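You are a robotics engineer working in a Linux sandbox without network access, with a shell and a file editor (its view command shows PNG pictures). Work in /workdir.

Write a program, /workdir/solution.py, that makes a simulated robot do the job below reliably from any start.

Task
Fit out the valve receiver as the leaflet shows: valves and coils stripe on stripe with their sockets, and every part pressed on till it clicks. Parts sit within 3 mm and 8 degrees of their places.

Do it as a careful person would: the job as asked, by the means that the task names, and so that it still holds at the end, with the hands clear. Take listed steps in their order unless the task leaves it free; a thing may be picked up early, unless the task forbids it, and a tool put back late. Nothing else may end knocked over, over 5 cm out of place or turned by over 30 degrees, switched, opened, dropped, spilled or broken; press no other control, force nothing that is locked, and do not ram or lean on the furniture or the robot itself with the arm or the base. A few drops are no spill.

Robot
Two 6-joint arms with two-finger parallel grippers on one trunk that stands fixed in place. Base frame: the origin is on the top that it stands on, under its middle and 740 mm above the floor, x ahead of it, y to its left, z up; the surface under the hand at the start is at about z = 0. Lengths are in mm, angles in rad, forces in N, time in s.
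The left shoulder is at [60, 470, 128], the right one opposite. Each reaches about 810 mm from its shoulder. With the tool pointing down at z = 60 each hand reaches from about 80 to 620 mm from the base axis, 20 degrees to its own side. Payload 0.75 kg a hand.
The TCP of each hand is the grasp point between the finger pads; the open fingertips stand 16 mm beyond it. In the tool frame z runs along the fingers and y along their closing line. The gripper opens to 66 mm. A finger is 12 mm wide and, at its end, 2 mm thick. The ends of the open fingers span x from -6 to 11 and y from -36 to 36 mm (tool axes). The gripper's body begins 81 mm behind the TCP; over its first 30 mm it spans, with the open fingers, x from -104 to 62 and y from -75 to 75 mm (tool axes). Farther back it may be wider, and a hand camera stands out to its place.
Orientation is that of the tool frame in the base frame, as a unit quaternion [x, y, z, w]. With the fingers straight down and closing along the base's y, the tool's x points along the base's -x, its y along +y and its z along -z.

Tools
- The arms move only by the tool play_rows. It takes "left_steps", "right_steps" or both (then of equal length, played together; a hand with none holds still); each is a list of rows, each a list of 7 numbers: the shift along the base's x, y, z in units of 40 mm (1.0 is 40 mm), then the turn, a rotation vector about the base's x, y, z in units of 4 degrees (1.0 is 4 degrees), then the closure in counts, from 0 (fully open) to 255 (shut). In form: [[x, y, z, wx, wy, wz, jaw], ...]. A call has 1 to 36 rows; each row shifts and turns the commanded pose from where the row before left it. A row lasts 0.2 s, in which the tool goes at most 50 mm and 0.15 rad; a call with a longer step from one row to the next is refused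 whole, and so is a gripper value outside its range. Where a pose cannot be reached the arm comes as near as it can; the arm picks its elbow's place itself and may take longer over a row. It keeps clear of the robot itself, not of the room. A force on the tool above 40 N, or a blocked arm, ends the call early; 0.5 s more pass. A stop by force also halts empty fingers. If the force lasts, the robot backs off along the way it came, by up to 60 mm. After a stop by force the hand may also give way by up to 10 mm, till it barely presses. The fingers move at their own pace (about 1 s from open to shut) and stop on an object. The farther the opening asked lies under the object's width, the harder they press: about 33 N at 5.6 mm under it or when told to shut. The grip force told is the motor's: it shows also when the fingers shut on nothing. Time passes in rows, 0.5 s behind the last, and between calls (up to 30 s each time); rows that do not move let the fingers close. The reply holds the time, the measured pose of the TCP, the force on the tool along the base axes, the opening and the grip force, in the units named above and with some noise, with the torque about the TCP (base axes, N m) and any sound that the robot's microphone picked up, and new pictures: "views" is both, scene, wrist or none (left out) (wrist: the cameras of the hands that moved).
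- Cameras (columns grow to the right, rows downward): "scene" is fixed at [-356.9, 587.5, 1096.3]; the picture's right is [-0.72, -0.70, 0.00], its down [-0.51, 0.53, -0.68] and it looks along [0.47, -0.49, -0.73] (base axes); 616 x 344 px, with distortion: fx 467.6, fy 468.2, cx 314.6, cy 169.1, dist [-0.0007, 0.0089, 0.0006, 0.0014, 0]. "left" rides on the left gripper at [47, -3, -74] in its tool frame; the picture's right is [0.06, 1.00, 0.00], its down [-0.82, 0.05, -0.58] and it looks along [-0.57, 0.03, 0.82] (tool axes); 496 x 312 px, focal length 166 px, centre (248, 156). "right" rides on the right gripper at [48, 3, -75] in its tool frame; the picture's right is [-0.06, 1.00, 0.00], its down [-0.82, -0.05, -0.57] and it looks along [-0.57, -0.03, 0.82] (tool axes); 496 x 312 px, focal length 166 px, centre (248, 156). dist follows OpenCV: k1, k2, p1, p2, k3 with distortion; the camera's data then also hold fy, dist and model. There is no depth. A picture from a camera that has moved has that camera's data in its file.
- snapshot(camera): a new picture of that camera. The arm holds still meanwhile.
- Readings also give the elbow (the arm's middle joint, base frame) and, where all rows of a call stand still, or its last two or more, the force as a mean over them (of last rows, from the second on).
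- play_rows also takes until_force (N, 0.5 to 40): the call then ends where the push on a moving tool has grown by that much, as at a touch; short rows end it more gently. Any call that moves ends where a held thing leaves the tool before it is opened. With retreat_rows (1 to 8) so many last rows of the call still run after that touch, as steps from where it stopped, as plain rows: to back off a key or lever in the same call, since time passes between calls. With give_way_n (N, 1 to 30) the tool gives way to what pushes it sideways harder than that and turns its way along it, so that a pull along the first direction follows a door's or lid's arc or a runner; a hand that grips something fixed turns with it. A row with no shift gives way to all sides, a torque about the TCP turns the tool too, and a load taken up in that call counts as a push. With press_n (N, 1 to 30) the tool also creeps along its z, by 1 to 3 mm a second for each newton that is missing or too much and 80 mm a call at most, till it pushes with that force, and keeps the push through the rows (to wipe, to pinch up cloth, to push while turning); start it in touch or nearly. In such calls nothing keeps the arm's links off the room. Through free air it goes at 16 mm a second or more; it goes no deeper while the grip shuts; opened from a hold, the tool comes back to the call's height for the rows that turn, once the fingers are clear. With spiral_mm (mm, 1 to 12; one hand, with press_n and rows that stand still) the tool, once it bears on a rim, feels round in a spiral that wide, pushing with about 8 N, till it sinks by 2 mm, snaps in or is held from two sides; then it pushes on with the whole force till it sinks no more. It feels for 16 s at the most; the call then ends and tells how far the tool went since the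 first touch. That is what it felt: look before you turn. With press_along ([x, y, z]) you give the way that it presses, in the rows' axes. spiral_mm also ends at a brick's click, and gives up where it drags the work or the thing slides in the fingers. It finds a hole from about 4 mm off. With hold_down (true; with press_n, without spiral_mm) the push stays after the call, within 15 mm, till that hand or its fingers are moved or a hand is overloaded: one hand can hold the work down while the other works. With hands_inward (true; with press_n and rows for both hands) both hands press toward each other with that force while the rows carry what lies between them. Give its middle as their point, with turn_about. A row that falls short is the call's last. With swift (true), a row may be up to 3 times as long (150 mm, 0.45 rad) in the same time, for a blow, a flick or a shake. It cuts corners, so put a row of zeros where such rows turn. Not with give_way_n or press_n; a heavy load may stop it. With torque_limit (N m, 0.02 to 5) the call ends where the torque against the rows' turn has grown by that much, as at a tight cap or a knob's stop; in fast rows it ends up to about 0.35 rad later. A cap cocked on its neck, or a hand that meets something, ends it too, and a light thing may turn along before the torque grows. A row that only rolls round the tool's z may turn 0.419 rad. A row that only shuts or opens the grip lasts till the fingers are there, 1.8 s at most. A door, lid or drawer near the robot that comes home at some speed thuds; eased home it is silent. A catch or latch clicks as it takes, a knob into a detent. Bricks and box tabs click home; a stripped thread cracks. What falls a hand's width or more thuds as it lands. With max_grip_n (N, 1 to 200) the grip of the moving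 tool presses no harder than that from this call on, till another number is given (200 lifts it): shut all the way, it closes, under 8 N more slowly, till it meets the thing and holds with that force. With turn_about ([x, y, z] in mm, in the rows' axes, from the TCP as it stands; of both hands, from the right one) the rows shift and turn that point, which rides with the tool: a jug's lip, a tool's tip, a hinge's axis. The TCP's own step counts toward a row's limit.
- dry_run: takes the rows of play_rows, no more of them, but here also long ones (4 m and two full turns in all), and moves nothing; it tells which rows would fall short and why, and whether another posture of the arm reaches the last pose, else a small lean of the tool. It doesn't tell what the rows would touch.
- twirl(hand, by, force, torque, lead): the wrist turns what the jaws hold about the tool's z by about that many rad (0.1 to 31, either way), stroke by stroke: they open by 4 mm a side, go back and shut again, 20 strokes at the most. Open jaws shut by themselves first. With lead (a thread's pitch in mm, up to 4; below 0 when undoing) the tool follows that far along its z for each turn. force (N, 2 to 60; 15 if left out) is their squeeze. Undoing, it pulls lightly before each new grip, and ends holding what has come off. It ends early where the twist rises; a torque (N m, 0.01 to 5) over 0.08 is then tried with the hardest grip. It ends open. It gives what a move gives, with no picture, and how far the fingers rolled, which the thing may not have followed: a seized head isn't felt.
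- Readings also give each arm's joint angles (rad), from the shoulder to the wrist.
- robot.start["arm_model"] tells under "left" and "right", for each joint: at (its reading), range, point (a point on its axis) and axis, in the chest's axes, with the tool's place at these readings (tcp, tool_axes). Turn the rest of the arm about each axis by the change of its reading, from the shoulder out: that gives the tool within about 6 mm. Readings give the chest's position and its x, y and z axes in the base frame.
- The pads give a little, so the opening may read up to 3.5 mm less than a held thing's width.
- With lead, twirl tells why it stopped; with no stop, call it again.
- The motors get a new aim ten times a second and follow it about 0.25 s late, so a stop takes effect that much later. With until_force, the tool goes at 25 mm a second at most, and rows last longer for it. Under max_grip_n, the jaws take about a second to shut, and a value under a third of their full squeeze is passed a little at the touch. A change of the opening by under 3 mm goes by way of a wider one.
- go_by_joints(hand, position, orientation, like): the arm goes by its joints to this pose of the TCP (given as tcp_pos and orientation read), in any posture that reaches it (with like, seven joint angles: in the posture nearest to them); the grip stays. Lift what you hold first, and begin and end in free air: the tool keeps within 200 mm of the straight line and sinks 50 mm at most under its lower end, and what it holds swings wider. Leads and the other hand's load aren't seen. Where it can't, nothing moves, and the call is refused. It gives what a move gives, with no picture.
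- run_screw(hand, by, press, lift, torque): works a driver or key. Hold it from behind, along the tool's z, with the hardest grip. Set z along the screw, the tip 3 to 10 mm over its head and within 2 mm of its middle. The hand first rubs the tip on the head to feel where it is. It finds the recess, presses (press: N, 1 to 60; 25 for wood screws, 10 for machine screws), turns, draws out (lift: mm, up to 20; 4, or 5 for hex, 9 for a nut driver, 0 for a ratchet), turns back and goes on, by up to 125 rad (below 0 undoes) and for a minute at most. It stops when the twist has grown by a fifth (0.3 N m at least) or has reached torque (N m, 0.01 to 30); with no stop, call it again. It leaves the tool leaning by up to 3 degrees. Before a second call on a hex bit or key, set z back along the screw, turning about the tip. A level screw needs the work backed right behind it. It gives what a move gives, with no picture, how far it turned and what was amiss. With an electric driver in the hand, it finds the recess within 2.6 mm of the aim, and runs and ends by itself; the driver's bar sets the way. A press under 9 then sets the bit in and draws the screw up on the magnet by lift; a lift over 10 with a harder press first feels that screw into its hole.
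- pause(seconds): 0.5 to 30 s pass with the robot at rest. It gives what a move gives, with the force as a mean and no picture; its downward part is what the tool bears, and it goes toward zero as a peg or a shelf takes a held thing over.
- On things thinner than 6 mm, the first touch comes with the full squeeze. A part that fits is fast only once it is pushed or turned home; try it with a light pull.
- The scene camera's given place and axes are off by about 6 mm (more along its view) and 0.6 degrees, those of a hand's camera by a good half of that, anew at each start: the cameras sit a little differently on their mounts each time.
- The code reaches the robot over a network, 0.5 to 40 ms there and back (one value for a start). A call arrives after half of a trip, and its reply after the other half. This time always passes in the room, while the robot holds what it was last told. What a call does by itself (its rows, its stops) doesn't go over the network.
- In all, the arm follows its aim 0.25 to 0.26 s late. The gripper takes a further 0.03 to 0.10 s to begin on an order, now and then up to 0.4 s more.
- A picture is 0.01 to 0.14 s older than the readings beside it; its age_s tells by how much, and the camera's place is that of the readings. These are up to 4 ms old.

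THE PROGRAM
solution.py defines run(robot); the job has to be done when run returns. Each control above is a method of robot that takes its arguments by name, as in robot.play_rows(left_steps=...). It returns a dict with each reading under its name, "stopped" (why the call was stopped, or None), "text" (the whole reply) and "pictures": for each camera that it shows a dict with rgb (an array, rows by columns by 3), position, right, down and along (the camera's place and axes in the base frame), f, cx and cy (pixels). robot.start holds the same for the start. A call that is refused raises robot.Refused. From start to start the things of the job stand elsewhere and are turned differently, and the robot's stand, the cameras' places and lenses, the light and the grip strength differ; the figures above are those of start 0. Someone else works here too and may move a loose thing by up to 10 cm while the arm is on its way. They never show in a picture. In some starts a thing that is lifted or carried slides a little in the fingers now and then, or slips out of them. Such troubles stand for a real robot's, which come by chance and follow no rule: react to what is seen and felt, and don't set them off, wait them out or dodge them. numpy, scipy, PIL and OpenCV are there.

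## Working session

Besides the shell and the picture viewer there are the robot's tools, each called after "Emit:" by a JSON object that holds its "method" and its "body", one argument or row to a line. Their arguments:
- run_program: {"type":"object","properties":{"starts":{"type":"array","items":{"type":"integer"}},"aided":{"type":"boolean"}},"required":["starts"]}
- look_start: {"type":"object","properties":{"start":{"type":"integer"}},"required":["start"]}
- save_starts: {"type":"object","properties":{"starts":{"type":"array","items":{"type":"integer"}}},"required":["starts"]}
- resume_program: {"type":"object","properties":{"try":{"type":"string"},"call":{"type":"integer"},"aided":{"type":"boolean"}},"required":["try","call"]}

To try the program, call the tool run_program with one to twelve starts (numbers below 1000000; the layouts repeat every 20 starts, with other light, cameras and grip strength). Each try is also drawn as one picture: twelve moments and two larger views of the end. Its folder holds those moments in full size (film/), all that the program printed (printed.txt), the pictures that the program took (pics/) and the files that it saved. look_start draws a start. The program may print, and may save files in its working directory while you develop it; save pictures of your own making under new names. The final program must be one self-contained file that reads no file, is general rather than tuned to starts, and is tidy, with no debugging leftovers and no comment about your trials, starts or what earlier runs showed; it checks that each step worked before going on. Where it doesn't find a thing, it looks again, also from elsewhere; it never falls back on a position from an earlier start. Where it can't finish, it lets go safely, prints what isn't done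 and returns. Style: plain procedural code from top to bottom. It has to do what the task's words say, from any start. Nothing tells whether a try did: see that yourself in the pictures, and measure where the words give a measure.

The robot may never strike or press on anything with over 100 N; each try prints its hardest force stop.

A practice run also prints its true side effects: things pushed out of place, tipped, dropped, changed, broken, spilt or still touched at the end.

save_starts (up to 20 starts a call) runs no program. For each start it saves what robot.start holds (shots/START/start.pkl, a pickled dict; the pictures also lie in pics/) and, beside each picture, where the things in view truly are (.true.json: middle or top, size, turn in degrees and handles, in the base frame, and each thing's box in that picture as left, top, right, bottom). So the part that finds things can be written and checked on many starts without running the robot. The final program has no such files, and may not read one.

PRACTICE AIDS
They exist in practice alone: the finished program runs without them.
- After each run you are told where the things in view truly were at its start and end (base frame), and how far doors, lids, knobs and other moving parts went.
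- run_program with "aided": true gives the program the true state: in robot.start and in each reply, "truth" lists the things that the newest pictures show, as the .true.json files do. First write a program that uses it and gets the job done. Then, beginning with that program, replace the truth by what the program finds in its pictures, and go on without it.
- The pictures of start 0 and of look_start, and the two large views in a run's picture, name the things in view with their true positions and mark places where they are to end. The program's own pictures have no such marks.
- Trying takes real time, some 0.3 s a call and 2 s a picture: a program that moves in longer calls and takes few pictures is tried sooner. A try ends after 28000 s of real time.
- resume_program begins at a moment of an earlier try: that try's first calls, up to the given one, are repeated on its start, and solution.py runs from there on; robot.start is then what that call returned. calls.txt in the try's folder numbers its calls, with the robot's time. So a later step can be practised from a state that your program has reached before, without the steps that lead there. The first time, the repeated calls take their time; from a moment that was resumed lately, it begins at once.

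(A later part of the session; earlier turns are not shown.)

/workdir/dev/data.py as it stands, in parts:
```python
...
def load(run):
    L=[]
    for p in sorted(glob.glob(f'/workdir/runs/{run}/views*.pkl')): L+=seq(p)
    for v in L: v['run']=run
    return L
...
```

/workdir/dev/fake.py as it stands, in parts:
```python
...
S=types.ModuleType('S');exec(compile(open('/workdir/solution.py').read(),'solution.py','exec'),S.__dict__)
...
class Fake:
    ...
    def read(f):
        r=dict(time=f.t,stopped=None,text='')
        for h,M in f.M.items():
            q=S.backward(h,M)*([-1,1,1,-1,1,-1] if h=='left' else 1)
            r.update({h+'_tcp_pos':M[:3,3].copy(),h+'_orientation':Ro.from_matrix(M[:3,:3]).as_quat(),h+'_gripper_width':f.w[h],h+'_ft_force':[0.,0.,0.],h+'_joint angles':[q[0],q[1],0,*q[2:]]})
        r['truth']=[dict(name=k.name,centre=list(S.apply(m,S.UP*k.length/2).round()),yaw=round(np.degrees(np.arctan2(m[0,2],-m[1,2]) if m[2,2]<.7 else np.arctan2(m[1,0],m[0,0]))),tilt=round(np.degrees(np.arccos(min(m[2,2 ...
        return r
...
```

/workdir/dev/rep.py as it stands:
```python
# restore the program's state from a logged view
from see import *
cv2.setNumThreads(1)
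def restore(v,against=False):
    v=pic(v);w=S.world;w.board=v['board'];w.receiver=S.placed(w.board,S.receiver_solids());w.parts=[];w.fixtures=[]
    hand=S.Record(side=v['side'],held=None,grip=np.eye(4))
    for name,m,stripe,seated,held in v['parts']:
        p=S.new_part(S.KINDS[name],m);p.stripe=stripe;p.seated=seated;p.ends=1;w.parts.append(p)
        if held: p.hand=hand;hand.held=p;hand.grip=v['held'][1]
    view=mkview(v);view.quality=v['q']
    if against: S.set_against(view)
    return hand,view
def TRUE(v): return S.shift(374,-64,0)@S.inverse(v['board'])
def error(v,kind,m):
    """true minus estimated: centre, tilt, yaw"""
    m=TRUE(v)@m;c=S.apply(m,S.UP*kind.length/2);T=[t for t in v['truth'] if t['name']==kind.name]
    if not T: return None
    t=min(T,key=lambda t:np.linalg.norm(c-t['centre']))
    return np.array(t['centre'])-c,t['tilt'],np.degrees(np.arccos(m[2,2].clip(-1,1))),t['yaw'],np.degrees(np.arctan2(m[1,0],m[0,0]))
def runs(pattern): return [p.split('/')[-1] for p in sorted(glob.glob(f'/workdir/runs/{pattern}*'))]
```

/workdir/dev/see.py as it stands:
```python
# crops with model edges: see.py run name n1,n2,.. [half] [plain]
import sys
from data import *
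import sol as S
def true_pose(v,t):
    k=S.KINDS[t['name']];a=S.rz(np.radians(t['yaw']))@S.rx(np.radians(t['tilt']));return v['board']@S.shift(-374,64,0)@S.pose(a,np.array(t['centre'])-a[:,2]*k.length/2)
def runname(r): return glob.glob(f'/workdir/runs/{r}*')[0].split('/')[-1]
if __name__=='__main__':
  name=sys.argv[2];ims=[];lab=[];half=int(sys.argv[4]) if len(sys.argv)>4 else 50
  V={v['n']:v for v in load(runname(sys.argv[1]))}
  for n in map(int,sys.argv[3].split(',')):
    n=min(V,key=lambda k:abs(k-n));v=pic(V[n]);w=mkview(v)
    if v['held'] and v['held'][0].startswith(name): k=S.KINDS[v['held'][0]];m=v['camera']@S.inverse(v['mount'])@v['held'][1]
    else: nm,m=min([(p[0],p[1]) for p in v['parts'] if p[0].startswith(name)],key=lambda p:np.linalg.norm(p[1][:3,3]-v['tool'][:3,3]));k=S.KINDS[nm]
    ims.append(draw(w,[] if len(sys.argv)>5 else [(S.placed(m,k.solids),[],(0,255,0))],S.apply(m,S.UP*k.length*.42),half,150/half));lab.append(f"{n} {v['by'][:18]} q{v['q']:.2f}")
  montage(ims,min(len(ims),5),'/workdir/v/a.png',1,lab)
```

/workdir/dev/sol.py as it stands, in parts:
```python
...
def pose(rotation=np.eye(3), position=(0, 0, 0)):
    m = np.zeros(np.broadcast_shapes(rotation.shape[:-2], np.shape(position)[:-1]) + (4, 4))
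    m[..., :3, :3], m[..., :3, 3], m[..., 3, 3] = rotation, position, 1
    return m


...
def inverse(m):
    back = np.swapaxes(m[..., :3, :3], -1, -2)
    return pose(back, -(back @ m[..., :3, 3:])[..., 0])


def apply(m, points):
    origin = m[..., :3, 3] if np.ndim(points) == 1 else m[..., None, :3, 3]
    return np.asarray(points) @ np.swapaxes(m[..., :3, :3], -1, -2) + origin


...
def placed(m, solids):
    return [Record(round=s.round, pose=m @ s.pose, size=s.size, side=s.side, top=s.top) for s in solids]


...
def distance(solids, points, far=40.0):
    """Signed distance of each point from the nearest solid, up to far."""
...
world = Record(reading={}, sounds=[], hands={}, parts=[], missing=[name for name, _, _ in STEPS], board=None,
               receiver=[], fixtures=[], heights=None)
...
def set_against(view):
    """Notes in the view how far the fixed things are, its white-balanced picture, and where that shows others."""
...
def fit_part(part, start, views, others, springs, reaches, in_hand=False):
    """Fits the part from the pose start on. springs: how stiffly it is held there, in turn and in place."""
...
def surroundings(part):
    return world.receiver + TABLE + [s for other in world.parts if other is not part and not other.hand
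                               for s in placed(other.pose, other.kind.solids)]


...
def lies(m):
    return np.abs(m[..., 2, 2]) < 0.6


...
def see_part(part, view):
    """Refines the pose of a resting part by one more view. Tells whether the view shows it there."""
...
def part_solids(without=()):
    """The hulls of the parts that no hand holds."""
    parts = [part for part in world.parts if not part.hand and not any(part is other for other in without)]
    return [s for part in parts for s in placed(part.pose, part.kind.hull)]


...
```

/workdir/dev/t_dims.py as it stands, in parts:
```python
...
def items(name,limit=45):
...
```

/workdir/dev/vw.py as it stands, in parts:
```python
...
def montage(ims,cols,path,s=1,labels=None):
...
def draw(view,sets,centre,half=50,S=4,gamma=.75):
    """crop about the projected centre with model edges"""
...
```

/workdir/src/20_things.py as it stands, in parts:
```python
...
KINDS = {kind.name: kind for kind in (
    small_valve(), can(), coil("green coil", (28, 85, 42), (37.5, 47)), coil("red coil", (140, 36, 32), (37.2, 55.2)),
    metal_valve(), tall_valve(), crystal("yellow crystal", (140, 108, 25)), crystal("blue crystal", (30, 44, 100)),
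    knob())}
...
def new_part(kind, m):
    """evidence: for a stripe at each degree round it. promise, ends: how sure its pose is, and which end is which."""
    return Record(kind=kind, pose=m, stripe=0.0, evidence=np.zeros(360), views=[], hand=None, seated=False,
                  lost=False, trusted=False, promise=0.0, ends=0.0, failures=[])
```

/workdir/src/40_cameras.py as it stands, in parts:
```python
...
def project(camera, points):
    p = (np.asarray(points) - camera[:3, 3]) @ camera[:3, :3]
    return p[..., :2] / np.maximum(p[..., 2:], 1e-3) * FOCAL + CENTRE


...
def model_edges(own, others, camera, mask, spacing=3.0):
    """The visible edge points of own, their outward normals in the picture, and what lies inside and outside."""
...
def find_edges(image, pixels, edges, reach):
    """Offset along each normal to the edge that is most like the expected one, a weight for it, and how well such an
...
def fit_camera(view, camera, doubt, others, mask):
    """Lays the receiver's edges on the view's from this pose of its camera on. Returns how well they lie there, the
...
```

```bash
cd /workdir/dev; sed -i "s/h+'_ft_force':\[0.,0.,0.\],/h+'_ft_force':[0.,0.,0.],h+'_grasp_force':33.,/" fake.py; (timeout 560 python3 fake.py 5 > /tmp/fake.out 2>&1 &) ; cat > t_see.py <<'E'
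from rep import *
import collections
def refit(v,view,hand):
    back=S.inverse(v['board']);c=back@v['camera'];c[:2,3]/=1.012;c[2,3]=59+(c[2,3]-59)/1.012;view.camera=v['board']@c
    q,cam,_=S.fit_camera(view,view.camera,np.diag([.004]*3+[1.5]*3)**2,S.part_solids()+S.TABLE,view.mask)
    if q>.25: view.camera=cam
    return q
out=collections.defaultdict(list);pr=[];S.note=lambda k,*w:pr.append(w[0])
for r in ['017_start4%d'%i for i in(0,1,2,4,5)]:
    for v in [v for v in load(r) if v['by']=='still_there/pick_up' or v['by']=='still_there/move_part' and v['n']<620][:60]:
        hand,view=restore(v);q=refit(v,view,hand);S.set_against(view)
        tip=S.apply(v['tool'],[0,0,50]);p=min([p for p in S.world.parts if not p.seated],key=lambda p:S.distance(S.placed(p.pose,p.kind.hull),tip[None],300)[0])
        e0=error(v,p.kind,p.pose)
        if e0 is None or np.linalg.norm(e0[0])>9: continue
        ok=S.see_part(p,view);e=error(v,p.kind,p.pose);out[(p.kind.name[:6],'lie' if S.lies(p.pose) else 'up')].append((pr[-1],*np.abs(e[0]),abs(e[1]-e[2]) if abs(e[1]-e[2])<90 else 0))
for k,a in sorted(out.items()): a=np.array(a);print(k,len(a),'promise min/med %.2f %.2f'%(a[:,0].min(),np.median(a[:,0])),'err med',np.median(a[:,1:],0),'max',a[:,1:].max(0))
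E
timeout 560 python3 t_see.py | head -30; cat /tmp/fake.out
```

```text
('black ', 'lie') 8 promise min/med 0.70 0.81 err med [0.6 0.6 1.  1.4] max [2.4 1.9 3.2 5.8]
('black ', 'up') 15 promise min/med 0.62 0.79 err med [0.7 0.5 0.2 0. ] max [3.2 2.  3.7 3.8]
('blue c', 'lie') 8 promise min/med 0.66 0.92 err med [0.4 0.4 0.2 0. ] max [3.4 1.9 0.2 0. ]
('fluted', 'up') 14 promise min/med 0.58 0.82 err med [1.  0.7 0.5 0. ] max [2.3 1.3 3.3 2.1]
('green ', 'lie') 25 promise min/med 0.10 0.72 err med [0.7 0.6 1.1 0.7] max [7.3 3.4 2.8 6.2]
('green ', 'up') 17 promise min/med 0.41 0.56 err med [0.4 0.8 0.1 0. ] max [1.9 2.  3.5 1. ]
('red co', 'lie') 4 promise min/med 0.68 0.72 err med [0.3 0.2 0.7 1.1] max [0.6 0.9 1.1 1.8]
('red co', 'up') 29 promise min/med 0.43 0.61 err med [0.4 0.4 0.1 0. ] max [3.6 3.5 2.5 1.2]
('screen', 'lie') 4 promise min/med 0.53 0.64 err med [1.8 1.7 1.7 0.5] max [1.9 3.4 2.5 0.9]
('screen', 'up') 20 promise min/med 0.53 0.64 err med [1.  0.6 0.8 1.1] max [2.7 2.1 3.  1.4]
('small ', 'lie') 34 promise min/med 0.64 0.81 err med [0.6 0.6 0.9 0.7] max [2.  3.  1.9 2.4]
('small ', 'up') 34 promise min/med 0.49 0.72 err med [0.4 0.6 0.1 0. ] max [2.3 2.4 2.  1.8]
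('tall v', 'lie') 10 promise min/med 0.27 0.60 err med [0.5 0.6 1.3 2.6] max [2.5 1.8 3.2 3.9]
('tall v', 'up') 34 promise min/med 0.21 0.46 err med [0.8 0.9 0.1 0. ] max [3.6 3.1 3.1 2.4]
('yellow', 'lie') 8 promise min/med 0.65 0.77 err med [0.6 0.4 0.2 0. ] max [3.  1.4 2.5 3.8]
('yellow', 'up') 15 promise min/med 0.65 0.79 err med [0.4 1.  0.7 1.3] max [1.3 1.2 1.  2.9]
```

```bash
cd /workdir/dev; cat /tmp/fake.out; cat > t_tall.py <<'E'
from rep import *
import collections
exec(open('t_see.py').read().split('out=')[0])
name=sys.argv[1];k=S.KINDS[name];A=collections.defaultdict(list);ims=[];sh=[]
for r in ['017_start4%d'%i for i in(0,1,2,4,5)]:
    for v in load(r):
        T=[t for t in v['truth'] if t['name']==name and t['tilt']<2 and t['centre'][2]<90]
        if not T or v['held'] and v['held'][0]==name: continue
        m=true_pose(v,T[0]);c=S.apply(m,S.UP*k.length/2);d=np.linalg.norm(c-v['camera'][:3,3]);px=S.project(v['camera'],c)
        if d>230 or not(60<px[0]<436 and 40<px[1]<270) or len(sh)>45: continue
        hand,view=restore(v)
        if refit(v,view,hand)<.25: continue
        p=S.new_part(k,m);S.world.parts=[q for q in S.world.parts if q.kind is not k];o=S.surroundings(p)
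        m,s=S.fit_part(p,m,[view],o,(1e6,1e6,60,.03,.03,50),(4,3,2));sh.append(s[0])
        e=S.model_edges(S.placed(m,k.solids),o,view.camera,view.mask,2.);f,w,show=S.find_edges(view.image,S.project(view.camera,e.points),e,2.5)
        l=S.apply(S.inverse(m),e.points);mm=np.linalg.norm(e.points-view.camera[:3,3],axis=1)/166
        for i,z,a,b,c2,x in zip(e.owner,l[:,2],f,w,show,mm):
            s_=k.solids[i];end=s_.round and min(abs(z-s_.pose[2,3]),abs(z-s_.pose[2,3]-s_.size[0]))<1e-3;A[(int(i),'ring%d'%z if end else 'side')].append((a*x,b,c2,b*np.exp(-a*a)))
        if len(sh)%9==1: ims.append(draw(view,[(S.placed(m,k.solids),[],(0,255,0))],c,int(k.length*.55*166/d)+8,140/(int(k.length*.55*166/d)+8)));ims.append(draw(view,[],c,int(k.length*.55*166/d)+8,140/(int(k.length*.55*166/d)+8)))
print(len(sh),'share',np.percentile(sh,[10,50,90]).round(2).tolist())
for key,a in sorted(A.items()): a=np.array(a);print(key,'n %.0f'%(len(a)/len(sh)),'off %.1f w %.2f show %.2f good %.2f'%(np.average(a[:,0],weights=a[:,1]+1e-6),*a[:,1:].mean(0)))
montage(ims[0::2][:5]+ims[1::2][:5],min(5,len(ims)//2),'/workdir/v/a.png')
E
python3 t_tall.py "tall valve" | head -30
```

```text
46 share [0.42, 0.55, 0.6]
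(0, 'ring14') n 19 off -0.2 w 0.48 show 0.98 good 0.28
(0, 'ring30') n 14 off 0.0 w 0.74 show 0.95 good 0.50
(0, 'side') n 12 off -0.2 w 0.79 show 0.98 good 0.63
(2, 'ring49') n 2 off 0.2 w 0.57 show 0.76 good 0.49
(2, 'ring50') n 6 off 0.1 w 0.51 show 0.65 good 0.43
(2, 'side') n 7 off 0.1 w 0.50 show 0.65 good 0.44
(3, 'ring49') n 2 off 0.2 w 0.54 show 0.74 good 0.46
(3, 'ring50') n 6 off 0.1 w 0.54 show 0.67 good 0.44
(3, 'ring63') n 5 off 0.1 w 0.58 show 0.74 good 0.44
(3, 'ring64') n 9 off 0.1 w 0.52 show 0.66 good 0.39
(3, 'side') n 11 off 0.1 w 0.54 show 0.69 good 0.45
(4, 'ring63') n 5 off 0.1 w 0.59 show 0.74 good 0.44
(4, 'ring64') n 9 off 0.2 w 0.51 show 0.66 good 0.39
(4, 'ring77') n 2 off 0.2 w 0.71 show 0.77 good 0.56
(4, 'ring78') n 8 off 0.1 w 0.61 show 0.72 good 0.41
(4, 'side') n 12 off 0.4 w 0.64 show 0.73 good 0.43
(5, 'ring77') n 3 off 0.2 w 0.71 show 0.77 good 0.54
(5, 'ring78') n 8 off 0.1 w 0.61 show 0.72 good 0.42
(5, 'ring90') n 1 off 0.2 w 0.59 show 0.70 good 0.39
(5, 'ring91') n 3 off 0.1 w 0.56 show 0.70 good 0.42
(5, 'side') n 11 off -0.0 w 0.65 show 0.74 good 0.47
(6, 'ring101') n 0 off 0.7 w 0.67 show 0.69 good 0.33
(6, 'ring102') n 0 off 0.3 w 0.81 show 0.81 good 0.39
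(6, 'ring90') n 1 off 0.2 w 0.70 show 0.83 good 0.52
(6, 'ring91') n 3 off 0.1 w 0.52 show 0.66 good 0.38
(6, 'side') n 7 off 0.0 w 0.59 show 0.72 good 0.44
(7, 'ring40') n 6 off 0.2 w 0.84 show 0.99 good 0.74
(7, 'ring41') n 18 off 0.1 w 0.82 show 0.96 good 0.73
(8, 'ring82') n 32 off 0.2 w 0.75 show 0.91 good 0.43
```

```bash
cd /workdir; cat /tmp/fake.out | head -20; tail -5 /tmp/fake/notes.txt | cut -c1-200; ps aux | grep fake.py | head -3; wc -l src/*.py
```

```text
Every part is pressed home.
real 138 cpu 155 calls 498 views 113 seated 12
493 684 push [-1.0 1.9 -1.1] [0.7 0.5 0.1] 0.00 [snap]
494 685 opened [-1.0 1.9 0.1] [snap]
497 687 promise 0.00
497 687 left [0.0 0.0 0.0] [0.0 0.0 0.0]
498 692 END
agent     5803  0.0  0.0   4320  2676 ?        S    17:59   0:00 grep fake.py
   227 src/10_geometry.py
   136 src/20_things.py
   205 src/30_arms.py
   244 src/40_cameras.py
   103 src/43_colours.py
   181 src/45_fitting.py
   138 src/50_travel.py
    72 src/55_survey.py
   192 src/57_finding.py
   122 src/58_room.py
   162 src/60_planning.py
   297 src/70_handling.py
   143 src/90_run.py
  2222 total
```

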